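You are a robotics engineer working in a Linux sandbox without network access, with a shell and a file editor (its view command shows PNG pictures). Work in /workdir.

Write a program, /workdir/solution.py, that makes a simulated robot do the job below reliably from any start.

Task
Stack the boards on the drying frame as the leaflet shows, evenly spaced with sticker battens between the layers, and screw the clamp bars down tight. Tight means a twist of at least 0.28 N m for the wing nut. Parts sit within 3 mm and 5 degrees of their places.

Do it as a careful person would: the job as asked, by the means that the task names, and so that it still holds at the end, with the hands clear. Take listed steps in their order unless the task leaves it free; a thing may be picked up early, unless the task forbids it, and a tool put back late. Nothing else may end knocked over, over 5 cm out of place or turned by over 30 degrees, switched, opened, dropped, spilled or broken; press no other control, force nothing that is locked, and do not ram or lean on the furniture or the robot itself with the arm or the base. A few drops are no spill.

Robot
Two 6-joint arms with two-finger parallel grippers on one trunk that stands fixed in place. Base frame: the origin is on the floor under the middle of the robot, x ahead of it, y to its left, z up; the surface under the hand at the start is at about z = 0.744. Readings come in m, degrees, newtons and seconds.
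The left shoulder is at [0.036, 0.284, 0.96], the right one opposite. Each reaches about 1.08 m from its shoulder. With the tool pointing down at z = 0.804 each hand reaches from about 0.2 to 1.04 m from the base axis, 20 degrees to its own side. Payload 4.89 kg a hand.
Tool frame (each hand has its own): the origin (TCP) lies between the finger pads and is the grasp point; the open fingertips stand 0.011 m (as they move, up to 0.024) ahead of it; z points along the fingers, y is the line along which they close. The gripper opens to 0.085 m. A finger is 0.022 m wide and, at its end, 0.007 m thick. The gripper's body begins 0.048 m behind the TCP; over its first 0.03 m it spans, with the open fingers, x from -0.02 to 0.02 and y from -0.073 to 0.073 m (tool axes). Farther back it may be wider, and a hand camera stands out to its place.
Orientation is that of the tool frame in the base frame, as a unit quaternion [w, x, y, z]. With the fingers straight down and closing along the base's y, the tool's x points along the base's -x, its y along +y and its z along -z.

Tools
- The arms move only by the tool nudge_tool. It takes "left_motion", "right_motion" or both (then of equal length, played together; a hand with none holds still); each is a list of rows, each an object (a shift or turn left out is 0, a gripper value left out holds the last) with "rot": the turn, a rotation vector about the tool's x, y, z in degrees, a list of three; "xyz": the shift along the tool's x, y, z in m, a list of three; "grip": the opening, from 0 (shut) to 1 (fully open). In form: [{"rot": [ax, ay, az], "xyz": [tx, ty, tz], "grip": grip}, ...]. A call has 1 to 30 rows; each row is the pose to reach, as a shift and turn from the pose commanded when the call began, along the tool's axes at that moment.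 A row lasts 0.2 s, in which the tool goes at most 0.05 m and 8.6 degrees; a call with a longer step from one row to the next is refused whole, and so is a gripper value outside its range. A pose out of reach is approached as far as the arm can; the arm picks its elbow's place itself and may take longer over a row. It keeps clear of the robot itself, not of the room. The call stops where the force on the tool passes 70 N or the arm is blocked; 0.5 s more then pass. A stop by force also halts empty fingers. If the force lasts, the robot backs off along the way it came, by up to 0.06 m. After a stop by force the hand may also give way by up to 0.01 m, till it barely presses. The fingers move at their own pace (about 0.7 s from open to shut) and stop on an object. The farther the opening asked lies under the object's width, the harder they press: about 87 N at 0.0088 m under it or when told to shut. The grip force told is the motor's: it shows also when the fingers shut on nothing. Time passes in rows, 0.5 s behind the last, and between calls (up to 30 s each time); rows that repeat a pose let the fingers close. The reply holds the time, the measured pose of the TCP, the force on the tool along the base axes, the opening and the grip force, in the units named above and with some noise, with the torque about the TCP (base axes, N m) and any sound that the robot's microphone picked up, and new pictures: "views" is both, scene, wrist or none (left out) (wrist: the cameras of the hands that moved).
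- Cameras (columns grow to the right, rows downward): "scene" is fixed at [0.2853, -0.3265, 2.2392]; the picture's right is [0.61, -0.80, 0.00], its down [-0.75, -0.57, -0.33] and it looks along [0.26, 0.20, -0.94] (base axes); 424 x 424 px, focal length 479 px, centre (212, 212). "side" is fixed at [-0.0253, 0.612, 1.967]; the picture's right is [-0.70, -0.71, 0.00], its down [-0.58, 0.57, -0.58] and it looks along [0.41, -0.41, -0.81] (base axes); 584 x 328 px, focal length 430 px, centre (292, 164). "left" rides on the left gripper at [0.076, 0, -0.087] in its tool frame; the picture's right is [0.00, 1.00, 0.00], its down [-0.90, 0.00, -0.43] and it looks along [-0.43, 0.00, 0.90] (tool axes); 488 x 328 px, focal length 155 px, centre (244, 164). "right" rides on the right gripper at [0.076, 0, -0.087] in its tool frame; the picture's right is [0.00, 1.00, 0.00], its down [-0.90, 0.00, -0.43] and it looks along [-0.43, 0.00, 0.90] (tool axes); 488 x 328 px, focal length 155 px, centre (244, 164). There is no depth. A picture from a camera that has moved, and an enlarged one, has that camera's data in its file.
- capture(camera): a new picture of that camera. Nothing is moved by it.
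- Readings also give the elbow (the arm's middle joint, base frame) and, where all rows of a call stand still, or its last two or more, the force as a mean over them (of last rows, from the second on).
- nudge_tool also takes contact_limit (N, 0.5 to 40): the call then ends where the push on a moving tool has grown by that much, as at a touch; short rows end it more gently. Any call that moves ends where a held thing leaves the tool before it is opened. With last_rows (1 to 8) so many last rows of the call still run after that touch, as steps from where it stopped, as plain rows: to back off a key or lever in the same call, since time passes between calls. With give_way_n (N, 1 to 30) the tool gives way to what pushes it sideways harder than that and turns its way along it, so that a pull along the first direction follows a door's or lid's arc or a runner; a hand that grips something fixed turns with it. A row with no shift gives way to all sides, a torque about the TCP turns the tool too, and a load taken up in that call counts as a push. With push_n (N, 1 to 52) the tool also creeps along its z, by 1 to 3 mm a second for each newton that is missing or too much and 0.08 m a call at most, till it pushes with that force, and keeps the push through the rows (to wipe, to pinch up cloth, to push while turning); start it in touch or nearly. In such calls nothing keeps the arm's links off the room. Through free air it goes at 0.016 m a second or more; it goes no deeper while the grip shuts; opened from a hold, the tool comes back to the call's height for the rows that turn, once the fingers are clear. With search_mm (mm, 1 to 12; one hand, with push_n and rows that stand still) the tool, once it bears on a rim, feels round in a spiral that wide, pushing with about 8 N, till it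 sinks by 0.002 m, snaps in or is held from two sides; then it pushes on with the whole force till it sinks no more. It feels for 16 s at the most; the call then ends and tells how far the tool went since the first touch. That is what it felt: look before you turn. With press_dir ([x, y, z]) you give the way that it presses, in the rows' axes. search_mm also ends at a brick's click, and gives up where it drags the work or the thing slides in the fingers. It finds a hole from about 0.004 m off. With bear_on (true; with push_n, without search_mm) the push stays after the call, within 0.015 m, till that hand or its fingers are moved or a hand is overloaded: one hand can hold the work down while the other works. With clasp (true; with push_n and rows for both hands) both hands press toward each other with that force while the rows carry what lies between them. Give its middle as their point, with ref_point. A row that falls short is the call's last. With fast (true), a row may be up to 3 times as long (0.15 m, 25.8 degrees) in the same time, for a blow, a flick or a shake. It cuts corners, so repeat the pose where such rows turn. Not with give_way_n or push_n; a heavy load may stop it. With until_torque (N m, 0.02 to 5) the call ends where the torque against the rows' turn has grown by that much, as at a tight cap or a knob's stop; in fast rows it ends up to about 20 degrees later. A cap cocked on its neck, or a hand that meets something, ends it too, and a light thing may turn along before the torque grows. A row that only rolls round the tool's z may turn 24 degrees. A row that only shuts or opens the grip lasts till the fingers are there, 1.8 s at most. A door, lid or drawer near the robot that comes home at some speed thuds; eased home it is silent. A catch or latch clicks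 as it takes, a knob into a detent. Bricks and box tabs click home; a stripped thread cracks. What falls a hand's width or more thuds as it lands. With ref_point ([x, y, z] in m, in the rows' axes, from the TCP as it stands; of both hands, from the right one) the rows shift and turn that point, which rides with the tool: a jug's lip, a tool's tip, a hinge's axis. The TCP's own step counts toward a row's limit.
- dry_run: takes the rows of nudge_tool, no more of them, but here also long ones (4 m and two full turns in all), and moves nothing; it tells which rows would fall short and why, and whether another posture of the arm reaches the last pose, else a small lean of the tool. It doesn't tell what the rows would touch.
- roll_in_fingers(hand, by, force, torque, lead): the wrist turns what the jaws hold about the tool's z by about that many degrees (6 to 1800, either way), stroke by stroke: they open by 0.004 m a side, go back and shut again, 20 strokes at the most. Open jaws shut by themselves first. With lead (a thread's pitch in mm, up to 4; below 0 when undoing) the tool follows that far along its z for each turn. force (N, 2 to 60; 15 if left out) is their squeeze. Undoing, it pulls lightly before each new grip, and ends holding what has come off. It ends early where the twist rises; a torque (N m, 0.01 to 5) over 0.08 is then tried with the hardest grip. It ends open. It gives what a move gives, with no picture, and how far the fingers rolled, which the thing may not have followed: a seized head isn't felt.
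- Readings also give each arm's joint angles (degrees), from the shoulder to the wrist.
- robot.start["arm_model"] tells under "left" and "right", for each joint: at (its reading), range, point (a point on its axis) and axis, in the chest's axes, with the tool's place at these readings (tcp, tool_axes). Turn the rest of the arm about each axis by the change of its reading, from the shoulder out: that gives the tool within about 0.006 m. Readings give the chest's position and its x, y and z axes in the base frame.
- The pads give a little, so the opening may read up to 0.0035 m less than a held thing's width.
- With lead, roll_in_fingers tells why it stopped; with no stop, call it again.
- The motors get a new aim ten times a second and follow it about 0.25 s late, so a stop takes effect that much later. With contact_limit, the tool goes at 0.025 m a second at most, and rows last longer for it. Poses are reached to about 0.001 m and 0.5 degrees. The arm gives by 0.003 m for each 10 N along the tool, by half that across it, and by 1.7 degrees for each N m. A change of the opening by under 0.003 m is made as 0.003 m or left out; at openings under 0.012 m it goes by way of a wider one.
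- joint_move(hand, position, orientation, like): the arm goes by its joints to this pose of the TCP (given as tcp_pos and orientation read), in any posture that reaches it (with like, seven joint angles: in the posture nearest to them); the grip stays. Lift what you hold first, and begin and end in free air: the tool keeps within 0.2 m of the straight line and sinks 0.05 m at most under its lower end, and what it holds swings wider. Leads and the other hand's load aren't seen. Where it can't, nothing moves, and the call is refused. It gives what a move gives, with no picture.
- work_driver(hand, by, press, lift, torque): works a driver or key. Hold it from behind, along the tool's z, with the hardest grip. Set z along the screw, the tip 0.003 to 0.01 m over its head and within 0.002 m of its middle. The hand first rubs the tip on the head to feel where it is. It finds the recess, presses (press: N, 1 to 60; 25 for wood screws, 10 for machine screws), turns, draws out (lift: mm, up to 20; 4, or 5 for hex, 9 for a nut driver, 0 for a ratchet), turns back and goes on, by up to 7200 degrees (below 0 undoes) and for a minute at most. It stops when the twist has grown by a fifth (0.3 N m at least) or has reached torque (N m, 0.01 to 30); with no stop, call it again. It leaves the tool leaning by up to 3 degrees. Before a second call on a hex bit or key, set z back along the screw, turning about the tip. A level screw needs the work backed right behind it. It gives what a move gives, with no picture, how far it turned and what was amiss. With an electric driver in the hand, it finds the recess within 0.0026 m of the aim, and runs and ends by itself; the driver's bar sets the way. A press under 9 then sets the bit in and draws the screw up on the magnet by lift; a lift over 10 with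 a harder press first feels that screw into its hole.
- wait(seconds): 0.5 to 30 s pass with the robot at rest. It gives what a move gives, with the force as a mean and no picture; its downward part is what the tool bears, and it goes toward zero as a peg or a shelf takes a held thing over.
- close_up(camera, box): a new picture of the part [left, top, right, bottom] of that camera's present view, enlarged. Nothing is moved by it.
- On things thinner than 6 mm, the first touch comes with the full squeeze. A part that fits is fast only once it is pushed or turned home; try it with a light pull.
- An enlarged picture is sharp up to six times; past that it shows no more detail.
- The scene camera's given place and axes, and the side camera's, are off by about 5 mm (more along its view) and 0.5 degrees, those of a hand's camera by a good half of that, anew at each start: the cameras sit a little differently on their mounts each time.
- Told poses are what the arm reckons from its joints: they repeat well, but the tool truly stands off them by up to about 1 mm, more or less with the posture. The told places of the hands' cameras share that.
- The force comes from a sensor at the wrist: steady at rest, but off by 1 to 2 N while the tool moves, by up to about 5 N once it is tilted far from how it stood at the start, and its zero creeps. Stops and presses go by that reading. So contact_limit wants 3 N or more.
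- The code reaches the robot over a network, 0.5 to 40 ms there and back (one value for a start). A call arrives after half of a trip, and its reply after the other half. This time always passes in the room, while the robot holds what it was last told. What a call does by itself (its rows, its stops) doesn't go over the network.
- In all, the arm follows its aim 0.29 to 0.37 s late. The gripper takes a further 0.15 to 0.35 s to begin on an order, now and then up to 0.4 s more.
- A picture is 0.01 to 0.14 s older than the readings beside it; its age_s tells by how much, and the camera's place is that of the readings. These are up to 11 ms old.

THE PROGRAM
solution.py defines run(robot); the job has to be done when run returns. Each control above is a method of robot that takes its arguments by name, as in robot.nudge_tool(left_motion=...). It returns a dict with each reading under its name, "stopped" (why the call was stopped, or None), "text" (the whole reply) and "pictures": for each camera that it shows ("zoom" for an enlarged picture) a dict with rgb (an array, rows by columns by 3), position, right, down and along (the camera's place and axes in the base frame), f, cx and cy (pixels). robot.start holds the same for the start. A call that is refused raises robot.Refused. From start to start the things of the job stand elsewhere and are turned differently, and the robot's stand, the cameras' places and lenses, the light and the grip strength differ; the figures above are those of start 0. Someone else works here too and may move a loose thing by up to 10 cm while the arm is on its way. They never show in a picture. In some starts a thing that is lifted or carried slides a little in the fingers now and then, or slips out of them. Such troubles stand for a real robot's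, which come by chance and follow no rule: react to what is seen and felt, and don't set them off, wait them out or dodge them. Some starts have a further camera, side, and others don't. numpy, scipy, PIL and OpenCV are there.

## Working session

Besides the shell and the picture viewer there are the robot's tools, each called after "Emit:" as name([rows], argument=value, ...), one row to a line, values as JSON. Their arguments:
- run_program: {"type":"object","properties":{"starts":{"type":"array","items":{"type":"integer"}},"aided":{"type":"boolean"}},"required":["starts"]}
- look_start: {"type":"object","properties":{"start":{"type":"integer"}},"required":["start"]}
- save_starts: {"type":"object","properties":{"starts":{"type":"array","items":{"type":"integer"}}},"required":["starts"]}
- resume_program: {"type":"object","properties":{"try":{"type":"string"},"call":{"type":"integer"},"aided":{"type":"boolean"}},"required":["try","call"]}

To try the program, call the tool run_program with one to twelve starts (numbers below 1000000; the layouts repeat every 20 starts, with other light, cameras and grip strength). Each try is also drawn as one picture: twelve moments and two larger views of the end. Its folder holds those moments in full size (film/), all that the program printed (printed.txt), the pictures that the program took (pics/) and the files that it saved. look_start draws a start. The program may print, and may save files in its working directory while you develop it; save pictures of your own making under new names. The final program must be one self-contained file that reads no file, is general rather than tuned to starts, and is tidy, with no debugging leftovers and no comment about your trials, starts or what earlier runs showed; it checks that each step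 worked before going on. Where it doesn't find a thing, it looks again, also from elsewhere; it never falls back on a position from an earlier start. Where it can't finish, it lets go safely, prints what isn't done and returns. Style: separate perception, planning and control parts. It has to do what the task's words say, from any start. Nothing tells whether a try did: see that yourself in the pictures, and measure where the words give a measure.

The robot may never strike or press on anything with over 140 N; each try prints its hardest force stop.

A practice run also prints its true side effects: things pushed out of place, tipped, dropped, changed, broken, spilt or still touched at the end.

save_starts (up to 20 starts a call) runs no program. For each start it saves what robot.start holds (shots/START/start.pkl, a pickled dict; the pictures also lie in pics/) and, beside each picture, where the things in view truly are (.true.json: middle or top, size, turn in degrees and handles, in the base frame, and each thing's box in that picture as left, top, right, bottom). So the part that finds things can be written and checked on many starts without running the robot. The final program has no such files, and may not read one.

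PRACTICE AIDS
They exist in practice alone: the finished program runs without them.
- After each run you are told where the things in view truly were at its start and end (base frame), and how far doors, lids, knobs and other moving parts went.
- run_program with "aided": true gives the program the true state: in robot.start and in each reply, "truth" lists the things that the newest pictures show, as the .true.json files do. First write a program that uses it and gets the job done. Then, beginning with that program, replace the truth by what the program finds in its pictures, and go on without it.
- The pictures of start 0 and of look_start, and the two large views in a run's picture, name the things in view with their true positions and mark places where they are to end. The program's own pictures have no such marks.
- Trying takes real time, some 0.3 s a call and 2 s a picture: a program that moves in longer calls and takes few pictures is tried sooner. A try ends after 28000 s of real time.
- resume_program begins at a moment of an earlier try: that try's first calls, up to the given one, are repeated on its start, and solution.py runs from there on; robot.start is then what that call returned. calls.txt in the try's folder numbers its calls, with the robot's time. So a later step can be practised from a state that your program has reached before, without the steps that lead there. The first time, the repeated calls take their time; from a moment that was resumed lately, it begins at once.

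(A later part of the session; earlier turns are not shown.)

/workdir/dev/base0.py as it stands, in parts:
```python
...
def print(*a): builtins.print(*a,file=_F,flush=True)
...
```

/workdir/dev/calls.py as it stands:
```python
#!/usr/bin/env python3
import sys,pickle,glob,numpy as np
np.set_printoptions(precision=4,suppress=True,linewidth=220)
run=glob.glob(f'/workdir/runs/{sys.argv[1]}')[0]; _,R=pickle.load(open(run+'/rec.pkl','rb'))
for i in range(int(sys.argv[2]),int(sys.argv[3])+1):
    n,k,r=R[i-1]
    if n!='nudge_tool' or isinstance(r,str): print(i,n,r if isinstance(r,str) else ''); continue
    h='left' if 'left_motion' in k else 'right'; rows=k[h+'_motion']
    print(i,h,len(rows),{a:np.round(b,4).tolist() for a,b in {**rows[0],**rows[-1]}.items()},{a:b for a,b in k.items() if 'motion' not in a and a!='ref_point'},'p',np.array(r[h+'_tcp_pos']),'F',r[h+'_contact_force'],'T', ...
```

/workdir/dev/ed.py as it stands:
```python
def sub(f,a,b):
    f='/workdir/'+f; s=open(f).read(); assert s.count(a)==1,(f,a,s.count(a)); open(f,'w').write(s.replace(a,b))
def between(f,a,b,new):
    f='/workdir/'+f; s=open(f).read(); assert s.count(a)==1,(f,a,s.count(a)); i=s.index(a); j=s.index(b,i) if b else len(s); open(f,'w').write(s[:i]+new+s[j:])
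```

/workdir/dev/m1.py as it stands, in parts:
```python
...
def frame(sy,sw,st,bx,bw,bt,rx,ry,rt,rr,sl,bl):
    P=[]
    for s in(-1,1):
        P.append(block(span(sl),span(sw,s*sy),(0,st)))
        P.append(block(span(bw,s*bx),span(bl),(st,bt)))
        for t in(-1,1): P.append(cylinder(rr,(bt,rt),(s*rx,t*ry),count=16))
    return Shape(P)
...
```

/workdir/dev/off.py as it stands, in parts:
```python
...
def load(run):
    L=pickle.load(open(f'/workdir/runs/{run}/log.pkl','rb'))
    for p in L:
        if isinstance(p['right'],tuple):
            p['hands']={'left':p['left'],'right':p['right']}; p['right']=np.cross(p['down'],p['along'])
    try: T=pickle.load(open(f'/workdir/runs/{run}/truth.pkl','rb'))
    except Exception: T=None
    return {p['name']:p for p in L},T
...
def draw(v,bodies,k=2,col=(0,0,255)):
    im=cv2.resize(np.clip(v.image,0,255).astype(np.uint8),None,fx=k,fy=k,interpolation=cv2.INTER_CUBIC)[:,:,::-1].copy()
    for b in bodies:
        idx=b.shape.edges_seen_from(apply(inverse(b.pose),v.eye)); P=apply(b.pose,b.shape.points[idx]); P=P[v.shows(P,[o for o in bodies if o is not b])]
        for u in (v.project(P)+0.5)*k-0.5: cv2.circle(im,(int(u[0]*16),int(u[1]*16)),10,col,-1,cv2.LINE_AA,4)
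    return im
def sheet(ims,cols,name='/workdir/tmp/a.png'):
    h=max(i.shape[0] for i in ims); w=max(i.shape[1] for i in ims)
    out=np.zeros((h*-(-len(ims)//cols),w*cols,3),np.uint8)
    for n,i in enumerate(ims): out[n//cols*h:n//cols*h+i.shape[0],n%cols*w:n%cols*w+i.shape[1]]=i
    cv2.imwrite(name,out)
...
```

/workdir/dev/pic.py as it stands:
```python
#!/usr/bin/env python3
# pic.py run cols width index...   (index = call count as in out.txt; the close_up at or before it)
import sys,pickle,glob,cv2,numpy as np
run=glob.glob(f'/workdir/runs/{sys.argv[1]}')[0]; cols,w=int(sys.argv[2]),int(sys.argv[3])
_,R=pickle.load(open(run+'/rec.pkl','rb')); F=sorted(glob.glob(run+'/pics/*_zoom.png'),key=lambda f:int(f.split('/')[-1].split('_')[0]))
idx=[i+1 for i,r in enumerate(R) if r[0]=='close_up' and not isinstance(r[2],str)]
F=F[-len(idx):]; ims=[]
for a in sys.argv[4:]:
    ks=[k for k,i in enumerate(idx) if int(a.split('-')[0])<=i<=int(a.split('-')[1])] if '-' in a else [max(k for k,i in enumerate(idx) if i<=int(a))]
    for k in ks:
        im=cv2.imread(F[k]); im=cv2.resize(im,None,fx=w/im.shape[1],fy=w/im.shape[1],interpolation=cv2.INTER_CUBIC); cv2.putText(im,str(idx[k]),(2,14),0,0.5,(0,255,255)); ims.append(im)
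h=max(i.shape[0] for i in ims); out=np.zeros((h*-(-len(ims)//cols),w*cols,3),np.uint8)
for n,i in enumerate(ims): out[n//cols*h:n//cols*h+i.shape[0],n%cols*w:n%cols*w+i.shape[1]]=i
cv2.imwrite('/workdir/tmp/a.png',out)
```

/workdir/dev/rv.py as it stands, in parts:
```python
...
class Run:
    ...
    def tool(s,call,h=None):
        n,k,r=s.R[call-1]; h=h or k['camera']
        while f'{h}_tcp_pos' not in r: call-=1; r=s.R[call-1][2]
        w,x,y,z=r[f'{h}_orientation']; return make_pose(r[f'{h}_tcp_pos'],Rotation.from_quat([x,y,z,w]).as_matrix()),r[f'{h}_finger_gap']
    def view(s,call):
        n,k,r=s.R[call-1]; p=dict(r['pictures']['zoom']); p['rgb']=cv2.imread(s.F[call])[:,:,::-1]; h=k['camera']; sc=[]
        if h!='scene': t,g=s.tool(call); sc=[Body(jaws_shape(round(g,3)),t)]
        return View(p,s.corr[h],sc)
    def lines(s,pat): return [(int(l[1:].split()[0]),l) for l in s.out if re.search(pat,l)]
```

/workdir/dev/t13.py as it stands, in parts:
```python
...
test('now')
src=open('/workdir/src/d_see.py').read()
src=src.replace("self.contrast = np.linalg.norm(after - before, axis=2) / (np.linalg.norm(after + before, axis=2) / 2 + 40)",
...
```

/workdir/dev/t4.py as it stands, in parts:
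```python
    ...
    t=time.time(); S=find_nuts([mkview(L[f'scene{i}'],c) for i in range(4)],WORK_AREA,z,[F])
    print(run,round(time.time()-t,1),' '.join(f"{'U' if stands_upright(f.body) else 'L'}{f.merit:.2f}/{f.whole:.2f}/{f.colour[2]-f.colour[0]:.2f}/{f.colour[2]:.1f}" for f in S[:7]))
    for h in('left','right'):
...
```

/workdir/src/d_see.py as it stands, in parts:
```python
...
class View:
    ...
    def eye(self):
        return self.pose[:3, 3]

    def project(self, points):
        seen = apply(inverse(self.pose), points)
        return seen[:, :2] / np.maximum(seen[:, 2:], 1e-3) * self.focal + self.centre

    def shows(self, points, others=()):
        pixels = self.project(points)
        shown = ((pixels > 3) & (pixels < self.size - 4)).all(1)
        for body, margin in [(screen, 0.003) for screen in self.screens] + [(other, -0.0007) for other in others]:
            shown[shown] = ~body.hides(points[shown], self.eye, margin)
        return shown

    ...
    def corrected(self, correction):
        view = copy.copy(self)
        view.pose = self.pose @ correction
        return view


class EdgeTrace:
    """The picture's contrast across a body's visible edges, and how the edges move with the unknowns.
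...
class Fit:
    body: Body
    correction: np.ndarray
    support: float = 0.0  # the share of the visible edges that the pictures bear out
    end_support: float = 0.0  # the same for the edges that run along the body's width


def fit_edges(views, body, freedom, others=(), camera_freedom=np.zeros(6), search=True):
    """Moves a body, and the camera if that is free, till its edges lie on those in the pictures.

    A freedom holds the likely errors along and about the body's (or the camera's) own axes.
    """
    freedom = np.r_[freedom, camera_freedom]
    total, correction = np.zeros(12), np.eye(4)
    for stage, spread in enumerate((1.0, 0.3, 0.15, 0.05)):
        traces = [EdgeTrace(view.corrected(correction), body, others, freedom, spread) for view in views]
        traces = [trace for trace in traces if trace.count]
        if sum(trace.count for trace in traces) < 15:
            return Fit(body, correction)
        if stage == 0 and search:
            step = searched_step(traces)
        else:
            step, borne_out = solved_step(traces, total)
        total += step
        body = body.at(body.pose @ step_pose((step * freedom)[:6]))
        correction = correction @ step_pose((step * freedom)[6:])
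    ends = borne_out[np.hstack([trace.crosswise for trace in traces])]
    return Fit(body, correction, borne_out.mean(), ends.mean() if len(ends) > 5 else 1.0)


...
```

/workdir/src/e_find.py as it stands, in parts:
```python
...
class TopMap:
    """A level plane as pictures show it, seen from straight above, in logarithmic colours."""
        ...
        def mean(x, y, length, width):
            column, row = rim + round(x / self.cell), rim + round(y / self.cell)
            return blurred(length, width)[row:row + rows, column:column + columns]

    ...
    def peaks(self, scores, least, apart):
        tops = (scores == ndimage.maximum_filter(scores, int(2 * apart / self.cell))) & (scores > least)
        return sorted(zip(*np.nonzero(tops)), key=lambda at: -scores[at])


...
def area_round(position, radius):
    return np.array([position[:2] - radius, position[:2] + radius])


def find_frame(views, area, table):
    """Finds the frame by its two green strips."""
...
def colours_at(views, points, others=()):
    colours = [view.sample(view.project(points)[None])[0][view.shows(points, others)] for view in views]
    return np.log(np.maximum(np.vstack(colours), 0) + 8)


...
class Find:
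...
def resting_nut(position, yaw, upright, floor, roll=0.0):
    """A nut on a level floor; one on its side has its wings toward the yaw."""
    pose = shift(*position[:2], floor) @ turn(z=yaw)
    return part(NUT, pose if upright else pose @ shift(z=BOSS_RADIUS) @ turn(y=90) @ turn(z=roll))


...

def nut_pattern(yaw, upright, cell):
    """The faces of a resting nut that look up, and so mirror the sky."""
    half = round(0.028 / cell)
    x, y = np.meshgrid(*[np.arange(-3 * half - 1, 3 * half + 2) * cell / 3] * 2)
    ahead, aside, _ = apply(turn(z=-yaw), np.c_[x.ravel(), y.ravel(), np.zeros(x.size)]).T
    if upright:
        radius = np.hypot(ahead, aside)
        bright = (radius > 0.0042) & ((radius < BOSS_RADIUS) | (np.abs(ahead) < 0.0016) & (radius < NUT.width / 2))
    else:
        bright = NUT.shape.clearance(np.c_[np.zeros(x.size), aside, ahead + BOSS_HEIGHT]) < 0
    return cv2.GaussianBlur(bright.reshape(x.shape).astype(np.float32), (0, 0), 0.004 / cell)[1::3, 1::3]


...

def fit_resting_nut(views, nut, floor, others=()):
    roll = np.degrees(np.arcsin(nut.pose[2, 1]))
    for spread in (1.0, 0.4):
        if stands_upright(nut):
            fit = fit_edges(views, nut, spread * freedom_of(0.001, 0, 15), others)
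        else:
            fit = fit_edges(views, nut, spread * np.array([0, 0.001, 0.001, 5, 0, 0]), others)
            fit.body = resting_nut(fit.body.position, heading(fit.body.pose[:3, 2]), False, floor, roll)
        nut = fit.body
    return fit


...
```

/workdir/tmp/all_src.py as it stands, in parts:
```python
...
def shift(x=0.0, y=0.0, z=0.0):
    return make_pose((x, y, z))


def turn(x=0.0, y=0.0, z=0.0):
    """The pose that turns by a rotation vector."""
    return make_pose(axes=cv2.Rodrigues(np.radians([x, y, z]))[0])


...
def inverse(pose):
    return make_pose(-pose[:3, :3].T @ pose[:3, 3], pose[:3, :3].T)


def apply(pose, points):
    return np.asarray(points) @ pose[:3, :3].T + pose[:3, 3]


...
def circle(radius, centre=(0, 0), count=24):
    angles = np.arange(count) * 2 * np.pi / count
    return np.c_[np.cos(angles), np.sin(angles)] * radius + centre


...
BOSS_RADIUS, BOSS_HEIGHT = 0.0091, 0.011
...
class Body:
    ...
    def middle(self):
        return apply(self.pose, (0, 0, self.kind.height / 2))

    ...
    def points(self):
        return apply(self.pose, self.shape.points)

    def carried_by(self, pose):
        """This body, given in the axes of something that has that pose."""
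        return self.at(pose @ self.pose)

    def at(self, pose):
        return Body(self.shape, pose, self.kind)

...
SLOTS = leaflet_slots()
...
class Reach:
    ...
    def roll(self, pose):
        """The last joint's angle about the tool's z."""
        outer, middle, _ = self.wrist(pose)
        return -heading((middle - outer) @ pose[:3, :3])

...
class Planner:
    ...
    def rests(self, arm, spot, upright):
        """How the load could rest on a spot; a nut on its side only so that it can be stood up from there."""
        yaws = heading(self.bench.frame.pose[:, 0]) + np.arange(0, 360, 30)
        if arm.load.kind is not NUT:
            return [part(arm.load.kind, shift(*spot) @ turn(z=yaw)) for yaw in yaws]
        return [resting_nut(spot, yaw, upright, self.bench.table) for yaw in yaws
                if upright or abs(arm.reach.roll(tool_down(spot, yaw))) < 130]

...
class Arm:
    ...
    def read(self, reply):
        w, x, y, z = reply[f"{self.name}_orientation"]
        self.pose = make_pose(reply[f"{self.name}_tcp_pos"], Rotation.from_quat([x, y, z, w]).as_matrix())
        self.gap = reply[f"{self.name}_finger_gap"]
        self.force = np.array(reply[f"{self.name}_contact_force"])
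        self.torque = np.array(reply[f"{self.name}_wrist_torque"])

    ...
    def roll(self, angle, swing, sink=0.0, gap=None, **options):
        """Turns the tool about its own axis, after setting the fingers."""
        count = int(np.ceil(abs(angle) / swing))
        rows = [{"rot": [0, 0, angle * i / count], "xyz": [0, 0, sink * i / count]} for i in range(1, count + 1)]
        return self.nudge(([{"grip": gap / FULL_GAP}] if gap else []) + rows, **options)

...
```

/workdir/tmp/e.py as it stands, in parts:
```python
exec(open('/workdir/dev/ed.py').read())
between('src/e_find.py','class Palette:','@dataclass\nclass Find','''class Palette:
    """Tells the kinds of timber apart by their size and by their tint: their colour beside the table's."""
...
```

```bash
cd /workdir && python3 dev/calls.py 025_start8 146 149 | cut -c1-250; python3 dev/calls.py 025_start8 198 201 | cut -c1-250; python3 dev/pic.py 025_start8 3 488 151-155 203-207; cat dev/off.py; tail -3 runs/025_start8/out.txt | cut -c1-200
```

```text
146 left 5 {'xyz': [0.0, 0.0035, -0.0398], 'rot': [0.0, 0.0, 0.0]} {} p [0.3051 0.306  0.8018] F [0.2, 0.3, -2.0] T [-0.11, 0.04, -0.02] gap 0.0428 65.0 
147 close_up 
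148 left 17 {'xyz': [0.3174, -0.2339, -0.1985], 'rot': [4.9826, -0.1008, 5.2853]} {} p [0.3049 0.306  0.9434] F [0.5, 0.4, -0.5] T [-0.06, 0.09, -0.01] gap 0.032 0.1 stopped in row 4 (left hand): 
149 left 9 {'xyz': [-0.0497, -0.1145, -0.157], 'rot': [4.86, -0.1202, -0.0051]} {} p [0.4349 0.3496 1.0898] F [-0.1, 0.1, -0.2] T [-0.01, -0.01, -0.02] gap 0.032 0.0 
198 right 4 {'xyz': [0.0, 0.0, -0.004], 'rot': [0.0, 0.0, 0.0]} {} p [ 0.5155 -0.2869  0.7606] F [-0.6, 0.3, -0.9] T [-0.04, -0.09, 0.01] gap 0.024 67.8 
199 close_up 
200 right 5 {'xyz': [0.0001, -0.0, -0.0362], 'rot': [0.0, 0.0, 0.0]} {} p [ 0.5149 -0.287   0.7967] F [-1.1, 0.4, -0.1] T [-0.07, -0.12, -0.04] gap 0.0128 0.0 stopped in row 5 (right hand):
201 right 11 {'xyz': [-0.0237, -0.1305, -0.2933], 'rot': [-0.093, -0.4024, 0.0003]} {} p [ 0.3831 -0.3043  1.0904] F [-0.2, 0.0, -0.3] T [0.01, -0.03, -0.01] gap 0.0148 0.1 
import glob,pickle,time,sys
_src=''.join(open(f).read() for f in sorted(glob.glob('/workdir/src/*.py')))
open('/workdir/tmp/all_src.py','w').write(_src)
exec(compile(_src,'/workdir/tmp/all_src.py','exec'))
np.set_printoptions(precision=3, suppress=True, linewidth=200)
RUNS=[f'010_start{s}' for s in (21,24,26,27,28,30,31,33,34,35,39,53)]
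def load(run):
    L=pickle.load(open(f'/workdir/runs/{run}/log.pkl','rb'))
    for p in L:
        if isinstance(p['right'],tuple):
            p['hands']={'left':p['left'],'right':p['right']}; p['right']=np.cross(p['down'],p['along'])
    try: T=pickle.load(open(f'/workdir/runs/{run}/truth.pkl','rb'))
    except Exception: T=None
    return {p['name']:p for p in L},T
def mkview(p,corr=np.eye(4)):
    sc=[]
    if p['cam'] in('left','right'):
        t,R,g=p['hands'][p['cam']]; sc=[Body(jaws_shape(round(g,3)),make_pose(t,R))]
    return View(p,corr,sc)
def draw(v,bodies,k=2,col=(0,0,255)):
    im=cv2.resize(np.clip(v.image,0,255).astype(np.uint8),None,fx=k,fy=k,interpolation=cv2.INTER_CUBIC)[:,:,::-1].copy()
    for b in bodies:
        idx=b.shape.edges_seen_from(apply(inverse(b.pose),v.eye)); P=apply(b.pose,b.shape.points[idx]); P=P[v.shows(P,[o for o in bodies if o is not b])]
        for u in (v.project(P)+0.5)*k-0.5: cv2.circle(im,(int(u[0]*16),int(u[1]*16)),10,col,-1,cv2.LINE_AA,4)
    return im
def sheet(ims,cols,name='/workdir/tmp/a.png'):
    h=max(i.shape[0] for i in ims); w=max(i.shape[1] for i in ims)
    out=np.zeros((h*-(-len(ims)//cols),w*cols,3),np.uint8)
    for n,i in enumerate(ims): out[n//cols*h:n//cols*h+i.shape[0],n%cols*w:n%cols*w+i.shape[1]]=i
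    cv2.imwrite(name,out)
try: CAL=pickle.load(open('/workdir/tmp/cal.pkl','rb'))
except Exception: pass
KINDS={k.name:k for k in (DARK,ORANGE,PALE,BATTEN,BAR)}
def truebodies(T): return [part(KINDS[t['name']],shift(*t['centre'][:2],t['foot_top_z'][0])@turn(z=t['yaw'])) for t in T if t['name'] in KINDS]
def scenecorr(L,run):
    vs=[mkview(L[f'scene{i}']) for i in range(4)]; F=Body(FRAME,CAL[run,'right'][0])
    f=find_frame(vs,area_round(F.position,0.25),F.position[2])
    c=shift(*(vs[0].pose[:3,:3].T@(F.position-f.body.position)))
    return c@fit_edges([v.corrected(c) for v in vs],F,np.zeros(6),camera_freedom=freedom_of(0.002,0.003,0.7,0.03)).correction
[393 632s] SLOT 9 sticker batten
[416 687s] GIVEUP no sticker batten was found that the fingers can get at
[417 694s] END real 472 cpu 79
```

View /workdir/tmp/a.png

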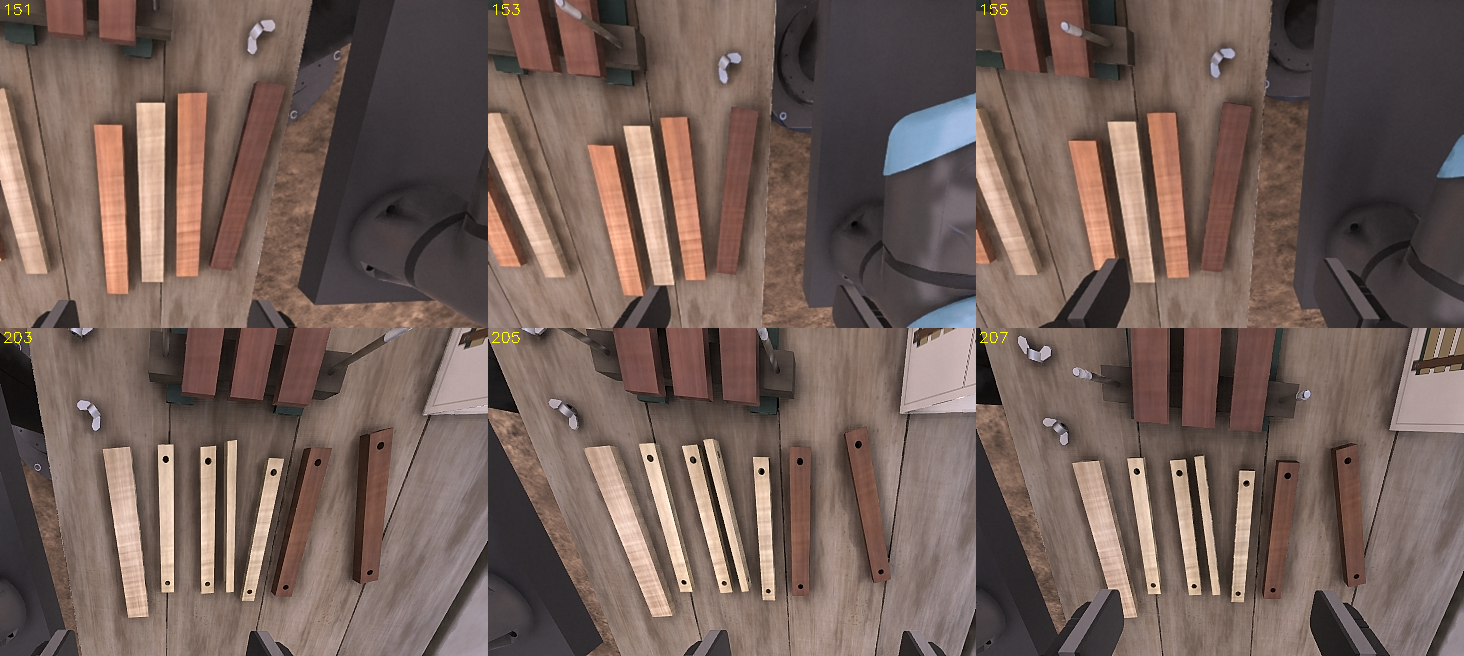

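```bash
cd /workdir && SKIP="would fall short\|RESULT\|touch\|frame \|stroke" dev/L 026_start107 425 560 170 | head -60; python3 dev/pic.py 026_start107 4 366 432-530
```

```text
[427 735s] SLOT 14 clamp bar
[429 740s] inspect clamp bar [ 0.7808 -0.4264 0.731 ] -> [ 0.781 -0.4268 0.731 ] 79.9 0.31 True
[430 740s] grasp 0.01 right [0.025 0. 0.0304] [ 0. -0. -1.] 0.046 room 0.025 roll 91
[432 744s] still there 1.0 1.0 [0.1 0. 0. ]mm [0. 0. 0.]deg
[436 750s] load 0.97 1.0 [ 0.4 -0.2 -0.2]mm [ 0.03 0.4 -0.2 ]deg gap 0.0319
[438 751s] load 1.0 1.0 [ 0.1 0.2 -0.8]mm [-0.02 -0.59 -0.08]deg gap 0.0319
[440 756s] load 1.0 1.0 [-0. 0.1 -1.1]mm [-0.03 -1.48 -0.02]deg gap 0.0319
[444 760s] load 0.98 1.0 [ 0.6 0. -1.3]mm [ 0. -0.48 0.02]deg gap 0.0319
[448 767s] seat 0.0003 [-1.4 -0.3 -0.9] [ 0.03 -0.17 0.03] [-0.3 0.5 -0.3]mm [ 0.23 -0.02 0.04]deg
[453 774s] SLOT 15 wing nut
[458 782s] rolls [(1.0, 0.96), (0.9, 0.68), (0.94, 0.75), (0.92, 0.55), (0.6, 0.55)]
[458 782s] nut [0.84, 0.63, 0.63] False [ 0.468 -0.0378 0.7401] 1.0 [ 0. -0.1 -0. ]mm [-0.43 -0. 0. ]deg
[459 782s] grasp 8.17 right [-0.0177 0. 0.0213] [-0.1 0.3271 -0.9397] 0.0562 room 0.0021 roll -89
[461 785s] still there 0.98 0.99 [ 1. -0.1 -0.7]mm [0. 0. 0.]deg
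[465 792s] load 0.97 1.0 [ 0.2 -0. -0. ]mm [ 0.82 -0.29 0.4 ]deg gap 0.042
[467 794s] load 0.98 0.97 [ 0.1 -0.1 -0.1]mm [-0.06 0.13 0.03]deg gap 0.042
[468 794s] put down [0.4976 0.2024 0.731 ] [ 0.3789 -0.6814 -0.6261] -49
[470 799s] load 1.0 1.0 [ 0.1 -0.1 -0.1]mm [-0.24 -0.15 -0.24]deg gap 0.042
[472 803s] down -0.0003 [-0.9 -1.3 -0.3]
[479 822s] nut [0.62] True [0.5098 0.0923 0.731 ] 0.93 [ 0. -0.1 0. ]mm [0. 0. 0.11]deg
[481 828s] grasp 9.45 right [0.0046 0. 0.0288] [ 0.3239 -0.1098 -0.9397] 0.0562 room 0.0106 roll 61
[484 838s] still there 0.94 0.94 [-0.9 -0.2 -0.7]mm [0. 0. 0.]deg
[488 844s] load 0.97 1.0 [-0.1 -0.1 0.1]mm [-0.66 0.25 1. ]deg gap 0.042
[490 850s] load 1.0 1.0 [ 0.1 -0.2 0. ]mm [ 0.41 -0.17 -0.55]deg gap 0.042
[491 850s] put down [0.5103 0.2126 0.731 ] [ 0.3419 -0.0083 -0.9397] 49
[493 854s] load 1.0 1.0 [-0.5 0.2 -0.1]mm [ 0.16 0.03 -0.33]deg gap 0.042
[496 858s] down 0.0119 [-0.5 -0.8 -1.1]
[505 884s] rolls [(0.85, 0.56), (0.9, 0.58), (0.88, 0.46), (0.97, 0.93), (0.8, 0.52)]
[505 884s] nut [0.7] False [0.4886 0.198 0.7401] 0.97 [ 0. -0.3 -0.3]mm [ 0.83 -0.15 20. ]deg
[506 884s] grasp 8.87 left [-0.0105 0.0038 0.0153] [ 0. -0. -1.] 0.0548 room 0.025 roll 94
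[508 890s] still there 0.98 0.96 [ 1. -0.6 -0.8]mm [0. 0. 0.]deg
[510 894s] SETBACK the fingers met something beside the wing nut [0.493 0.2126 0.7607]
[510 894s] SLOT 15 wing nut
[516 906s] rolls [(0.79, 0.48), (0.83, 0.56), (0.79, 0.37), (0.96, 0.93), (0.85, 0.41)]
[516 906s] nut [0.64] False [0.4886 0.198 0.7401] 0.96 [ 0. -0.3 -0.2]mm [ 0.38 -0.07 20. ]deg
[517 906s] grasp 10.89 left [-0.0105 0.0038 0.0153] [ 0. -0. -1.] 0.0548 room 0.025 roll 94
[519 912s] still there 0.96 0.95 [ 1.1 -0.2 -0.6]mm [0. 0. 0.]deg
[521 916s] SETBACK the fingers met something beside the wing nut [0.4924 0.2124 0.7603]
[521 916s] SLOT 15 wing nut
[527 932s] nut [0.73] True [0.4658 0.0317 0.731 ] 0.99 [ 0. -0.1 0. ]mm [0. 0. 0.04]deg
[528 932s] grasp 0.12 right [0. 0. 0.0302] [-0. 0. -1.] 0.0562 room 0.0044 roll 12
[530 937s] still there 0.96 0.98 [ 0.2 0.1 -0.9]mm [0. 0. 0.]deg
[534 944s] load 0.95 1.0 [ 0.3 0.5 -0.4]mm [-0.6 -0.34 -0.49]deg gap 0.042
[536 946s] load 0.97 0.98 [-0.1 -0.4 -0.2]mm [0.73 0.29 0.49]deg gap 0.042
[538 952s] load 1.0 1.0 [ 0.1 0.3 -0.3]mm [-0.13 -0.64 -0.04]deg gap 0.042
[539 952s] rod 0.94 [-0.6 0.8 0. ]mm [0. 0. 0.]deg
[543 958s] on rod [-0.2 0.6 1.1] [ 0.2 -0.1 3.7]mm [-0.14 -0.22 -0.14]deg
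[544 958s] load 1.0 0.99 [-0. -0.1 0.2]mm [-0.35 0.28 0.05]deg gap 0.042
[544 958s] tilt [0.6504 0.1044]
[545 965s] started [2.7 0.6 4.1] [-0.07 -0.22 0.06] [ 0.7661 -0.1758 0.9173]
[546 967s] pulled [ 3.7 1.2 -3.2] [-0.06 -0.33 0.05] [ 0.7661 -0.1758 0.9174]
```

View /workdir/tmp/a.png

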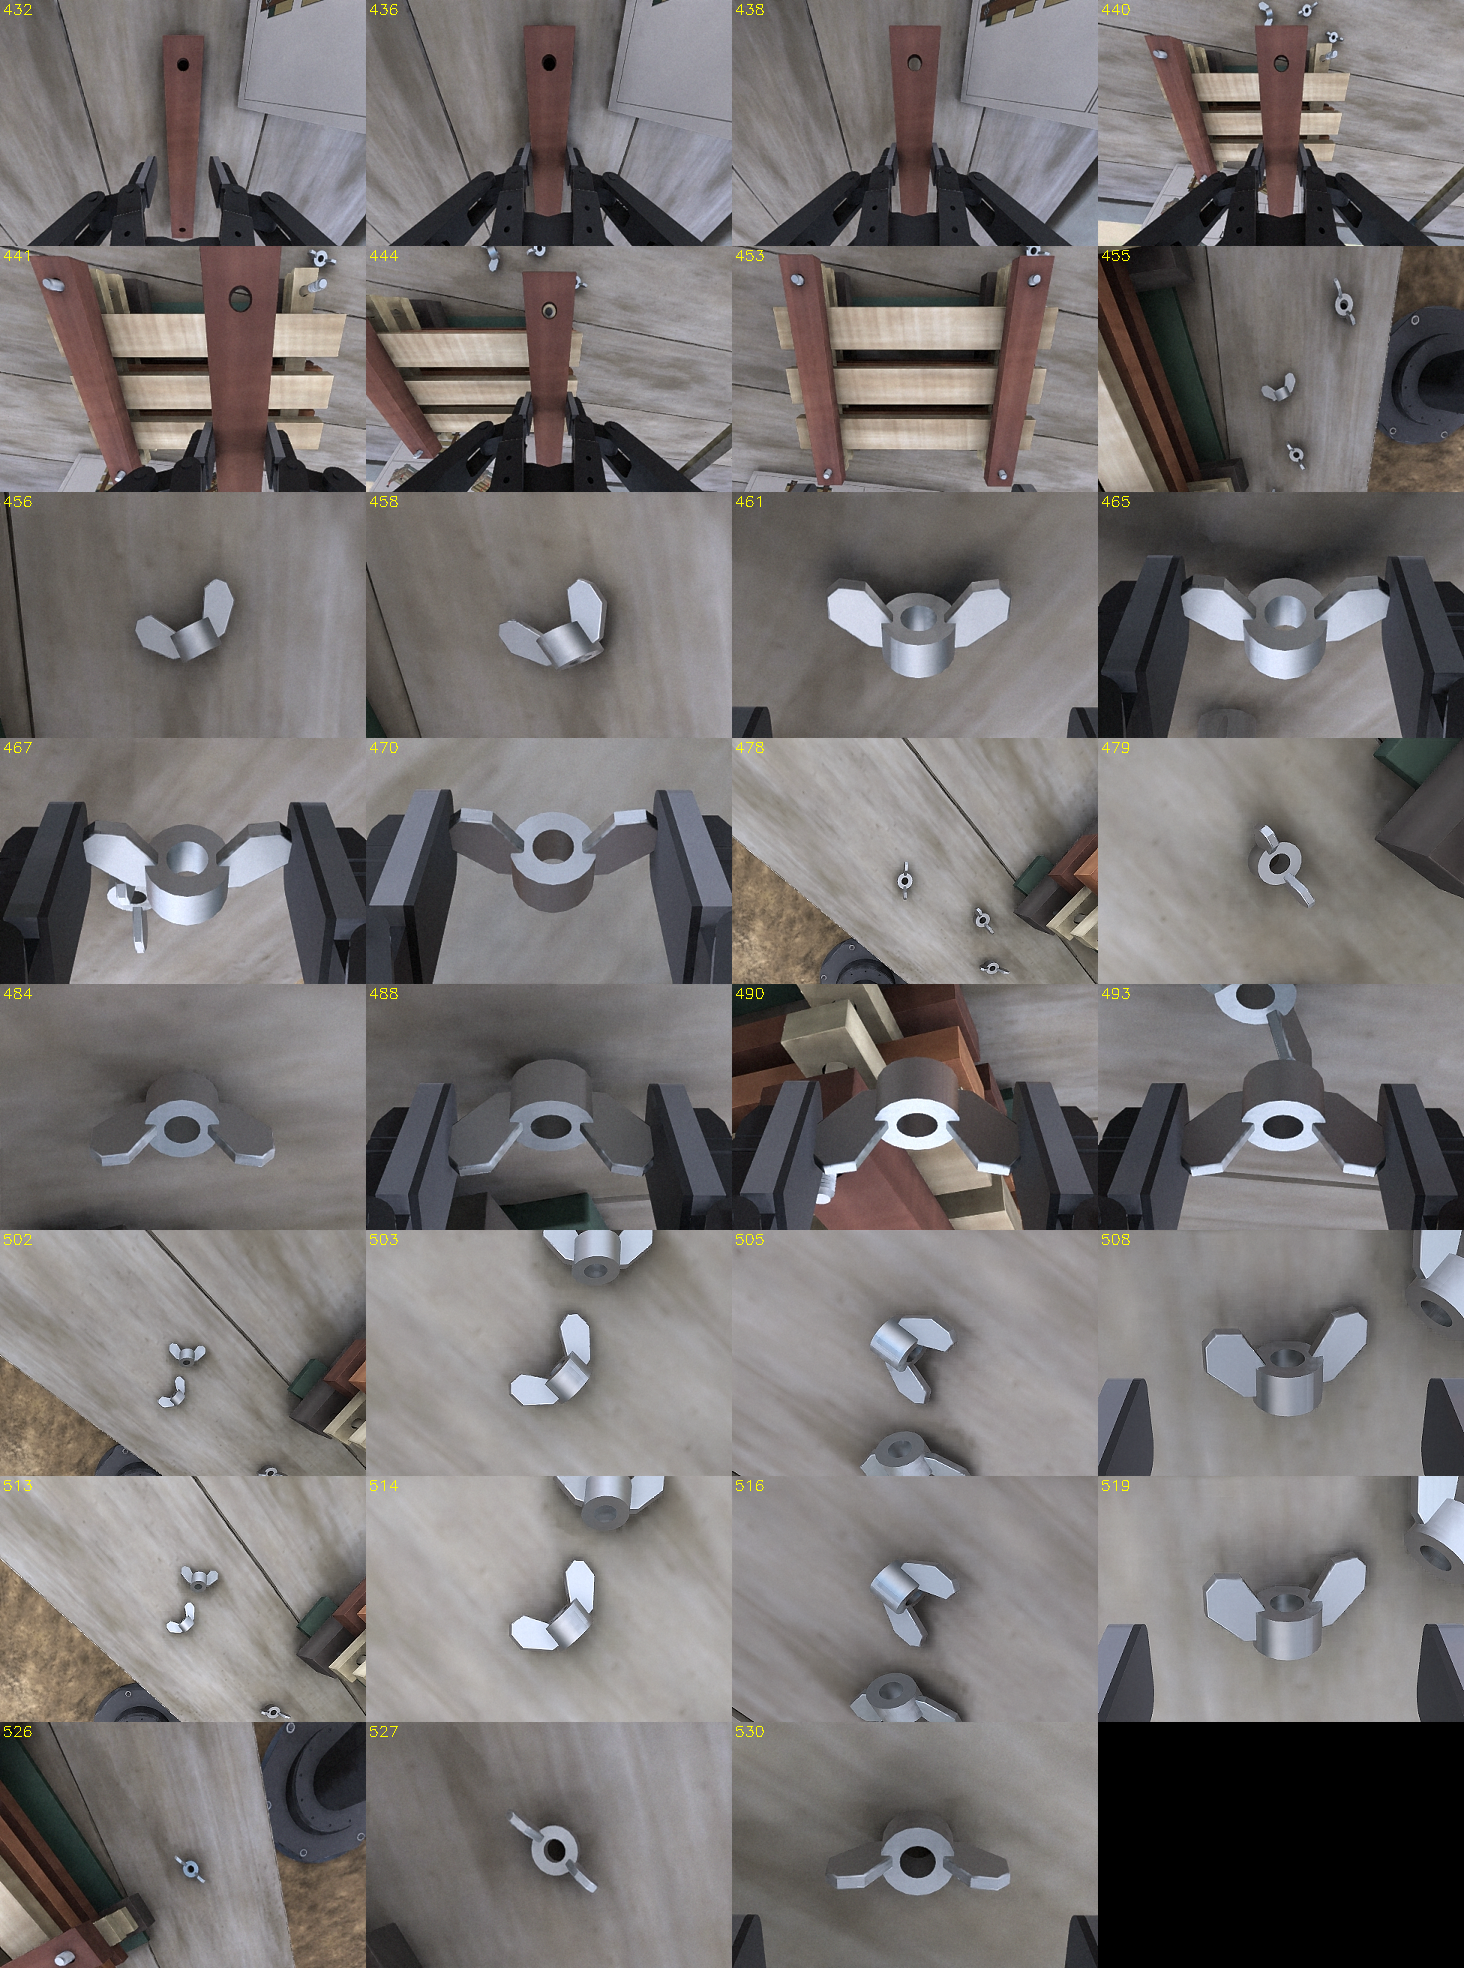

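```bash
cd /workdir && cat > dev/mk_nutset.py <<'E'
# collects the views used to look for nuts in earlier runs
exec(open('/workdir/dev/rv.py').read())
import os
out=[]
for d in sorted(glob.glob('/workdir/runs/02[3-9]*')+glob.glob('/workdir/runs/013*')):
    name=os.path.basename(d)
    try: r=Run(name); r.frame
    except Exception as e: continue
    sc=[i+1 for i,x in enumerate(r.R) if x[0]=='close_up' and x[1]['camera']=='scene'][4:8]
    out.append((name,sc,'scene'))
    L=r.lines('SLOT 15')
    if not L: continue
    for i,x in enumerate(r.R):
        if i+1>L[0][0] and x[0]=='close_up' and x[1]['camera']!='scene' and r.R[i-1][0]!='close_up':
            t,g=r.tool(i+1)
            if abs(t[2,3]-r.table-0.225)<0.012 and g>0.08: out.append((name,[i+1],'hand'))
print(len(out),sum(o[2]=='hand' for o in out)); pickle.dump(out,open('/workdir/tmp/nutset.pkl','wb'))
from collections import Counter; print(Counter(o[0] for o in out))
E
python3 dev/mk_nutset.py; nproc
```

```text
122 109
Counter({'025_start7': 43, '023_start5': 13, '023_start4': 12, '023_start0': 11, '026_start107': 11, '025_start14': 9, '026_start114': 9, '026_start119': 9, '013_start2': 1, '023_start1': 1, '025_start8': 1, '025_start9': 1, '026_start109': 1})
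2
```

```bash
cd /workdir && cp -r src tmp/src_026 && python3 - <<'E'
import sys; sys.path.insert(0,'dev')
from ed import *
between('src/e_find.py','def nut_pattern(','def fit_resting_nut(','''def small_things(top):
    """The spots of a map that have edges in all directions and calm round them, the most striking first."""
    inner = cv2.erode(np.float32(top.known), np.ones((5, 5)))
    x, y = (cv2.Sobel(top.colours[..., 2], -1, *order) * inner for order in ((1, 0), (0, 1)))
    xx, yy, xy = (cv2.GaussianBlur(product, (0, 0), 0.009 / top.cell) for product in (x * x, y * y, x * y))
    busy = np.sqrt(np.maximum((xx + yy) / 2 - np.hypot((xx - yy) / 2, xy), 0))
    around = np.median([np.roll(busy, step, (0, 1)) for step in circle(0.042 / top.cell, count=12).astype(int)], axis=0)
    return [top.points[at] for at in top.peaks(busy - 1.5 * around, 0.05, 0.016)]


def likeliest_rest(views, spot, floor, others):
    """Fits a nut whose middle is near a spot, whichever way it rests."""
    steps = np.zeros((400, 12))
    steps[:, :3] = np.random.default_rng(0).normal(size=(400, 3))
    guesses = []
    for yaw, upright in [(yaw, False) for yaw in range(0, 360, 15)] + [(yaw, True) for yaw in range(0, 180, 15)]:
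        origin = apply(shift(*spot) @ turn(z=yaw), (0 if upright else -BOSS_HEIGHT, 0, 0))
        nut = resting_nut(origin, yaw, upright, floor)
        freedom = 0.004 * np.r_[upright, 1, not upright, np.zeros(9)]
        trace = max((EdgeTrace(view, nut, others, freedom, 1.0) for view in views), key=lambda trace: trace.count)
        if trace.count > 30:
            merits = trace.merits(steps, 0.06) / (trace.count + 10)
            guesses.append((merits.max(), nut.at(nut.pose @ shift(*(steps[merits.argmax()] * freedom)[:3]))))
    fits = [fit_resting_nut(views, nut, floor, others) for _, nut in sorted(guesses, key=lambda guess: -guess[0])[:4]]
    return max(fits, key=lambda fit: fit.strength, default=None)


def find_nuts(views, area, floor, others=()):
    """The nuts that rest on a level floor, best first."""
    top = TopMap(views, area, floor + BOSS_HEIGHT, 0.0015, others)
    finds = []
    for spot in small_things(top)[:10]:
        fit = likeliest_rest([view for view in views if view.shows(spot[None])[0]], spot, floor, others)
        if fit:
            colours = colours_at(views, fit.body.points, others) - top.table_colour
            finds.append(Find(fit.body, fit.strength, tint=np.r_[fit.support, np.median(colours[:, 2] - colours[:, 0])]))
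    return sorted(finds, key=lambda find: -find.merit)


''')
sub('src/d_see.py','''    end_support: float = 0.0  # the same for the edges that run along the body's width
''','''    end_support: float = 0.0  # the same for the edges that run along the body's width
    strength: float = 0.0  # how much contrast the edges lie on, from 0 to 1
''')
sub('src/d_see.py','''    return Fit(body, correction, borne_out.mean(), ends.mean() if len(ends) > 5 else 1.0)''','''    strength = sum(trace.merits(step[None], 0.1)[0] for trace in traces) / len(borne_out)
    return Fit(body, correction, borne_out.mean(), ends.mean() if len(ends) > 5 else 1.0, strength)''')
E
cat > dev/t16.py <<'E'
exec(open('/workdir/dev/rv.py').read())
S=pickle.load(open('/workdir/tmp/nutset.pkl','rb')); mode=sys.argv[1]; sel=[s for s in S if s[2]==mode][eval('np.s_['+sys.argv[2]+']')]
ims=[];R={}
for name,calls,_ in sel:
    r=R.setdefault(name,None) or Run(name); R[name]=r
    vs=[r.view(c) for c in calls]; t=time.time()
    if mode=='hand':
        v=vs[0]; ray=v.pose[:3,:3]@np.r_[(v.size/2-v.centre)/v.focal,1]; p=v.eye+ray*(r.table-v.eye[2])/ray[2]
        st=[r.frame]+[s.carried_by(r.frame.pose) for s in SLOTS[:15]]; area=area_round(p,0.18)
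    else:
        f=find_frame(vs,area_round(r.frame.position,0.25),r.table); c=shift(*(vs[0].pose[:3,:3].T@(r.frame.position-f.body.position))); vs=[v.corrected(c) for v in vs]
        st=[r.frame]; area=area_round(r.frame.position,0.34); t=time.time()
    F=find_nuts(vs,area,r.table,st)
    for f in F[:int(sys.argv[3])]:
        v=max(vs,key=lambda v:v.shows(f.body.points).sum()); u=v.project(f.body.middle[None])[0]; s=0.034*v.focal/apply(inverse(v.pose),f.body.middle)[2]
        k=44/s; im=draw(v,[f.body],k=k); im=cv2.getRectSubPix(im,(88,88),tuple((u+0.5)*k))
        cv2.putText(im,f'{f.merit:.2f}'+(f' {f.tint[0]:.2f}' if f.tint is not None else ''),(0,10),0,0.36,(0,255,255)); cv2.putText(im,(f'{f.tint[1]:.2f} ' if f.tint is not None else '')+f'{calls[0]}',(0,85),0,0.36,(0,255,0)); ims.append(im)
    print(name[9:],calls[0],len(F),round(time.time()-t,1),end=' | ')
sheet(ims,16)
E
python3 dev/t16.py hand ::4 6
```

```text
0 463 10 2.5 | 0 618 10 2.4 | 0 719 3 0.8 | 4 515 10 2.7 | 4 604 9 2.2 | 4 684 9 2.2 | 5 571 8 2.1 | 5 699 6 1.6 | 5 786 6 1.7 | 14 1058 7 1.9 | 14 1206 8 2.2 | 7 591 5 1.4 | 7 665 6 1.8 | 7 761 4 1.2 | 7 857 5 1.5 | 7 953 5 1.4 | 7 1049 5 1.4 | 7 1145 4 1.2 | 7 1241 4 1.1 | 7 1337 6 1.7 | 7 1433 5 1.4 | 107 478 10 2.6 | 107 585 10 2.5 | 107 682 10 2.6 | 114 601 10 2.8 | 114 732 7 1.8 | 119 580 9 2.2 | Traceback (most recent call last):
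  File "/workdir/dev/t16.py", line 13, in <module>
    F=find_nuts(vs,area,r.table,st)
  File "/workdir/tmp/all_src.py", line 809, in find_nuts
    fit = likeliest_rest([view for view in views if view.shows(spot[None])[0]], spot, floor, others)
  File "/workdir/tmp/all_src.py", line 796, in likeliest_rest
    trace = max((EdgeTrace(view, nut, others, freedom, 1.0) for view in views), key=lambda trace: trace.count)
ValueError: max() iterable argument is empty
```

View /workdir/tmp/a.png

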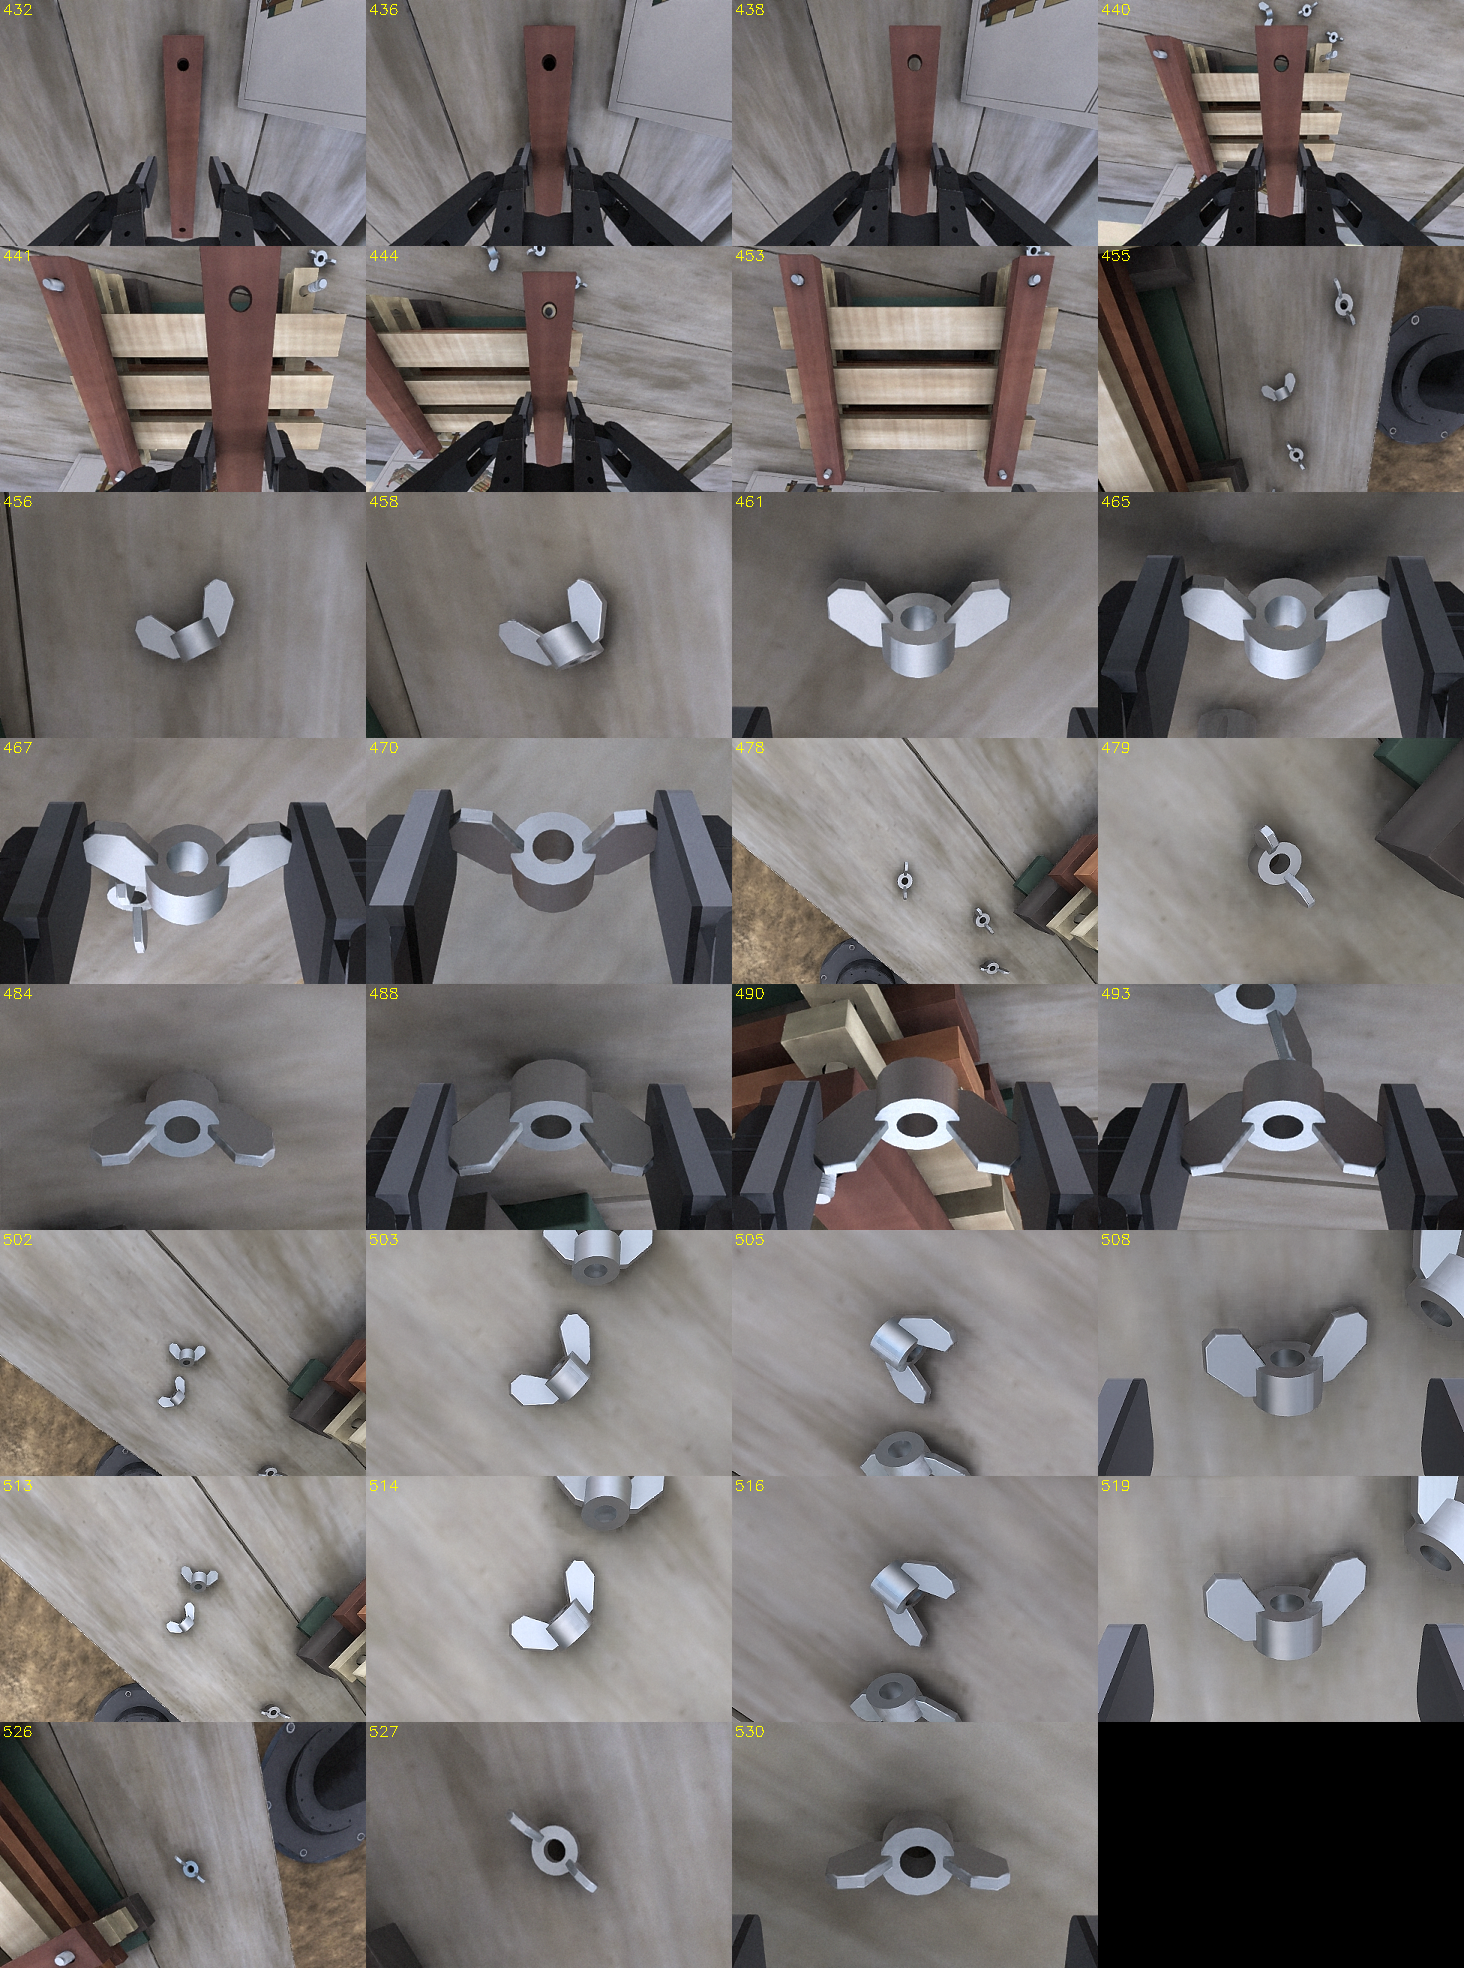

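```bash
cd /workdir && python3 - <<'E'
import sys; sys.path.insert(0,'dev')
from ed import *
sub('src/e_find.py','''def likeliest_rest(views, spot, floor, others):''','''def likeliest_rest(view, spot, floor, others):''')
sub('src/e_find.py','''        trace = max((EdgeTrace(view, nut, others, freedom, 1.0) for view in views), key=lambda trace: trace.count)''','''        trace = EdgeTrace(view, nut, others, freedom, 1.0)''')
sub('src/e_find.py','''    fits = [fit_resting_nut(views, nut, floor, others) for _''','''    fits = [fit_resting_nut([view], nut, floor, others) for _''')
sub('src/e_find.py','''        fit = likeliest_rest([view for view in views if view.shows(spot[None])[0]], spot, floor, others)''','''        view = min(views, key=lambda view: np.abs(view.project(spot[None]) - view.size / 2).max())
        fit = likeliest_rest(view, spot, floor, others)''')
sub('dev/t16.py',"sel=[s for s in S if s[2]==mode]","sel=[s for s in S if s[2]==mode and not (s[0]=='025_start7' and s[1][0]>700)]")
E
rm tmp/a.png; python3 dev/t16.py hand ::3 5
```

```text
0 463 10 2.4 | 0 559 5 1.2 | 0 690 10 2.3 | 0 726 3 0.8 | 4 515 10 2.4 | 4 594 4 1.1 | 4 625 7 1.9 | 5 469 10 2.3 | 5 571 8 1.9 | 5 612 7 1.8 | 5 769 6 1.6 | 14 968 10 2.6 | 14 1058 7 1.8 | 14 1186 10 2.4 | 7 543 5 1.4 | 7 615 7 1.9 | 7 665 6 1.7 | 107 478 10 2.5 | 107 526 9 2.2 | 107 655 10 2.4 | 114 469 10 2.4 | 114 601 10 2.7 | 114 710 8 2.1 | 119 480 6 1.6 | 119 603 9 2.3 | 119 767 8 2.0 | 
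```

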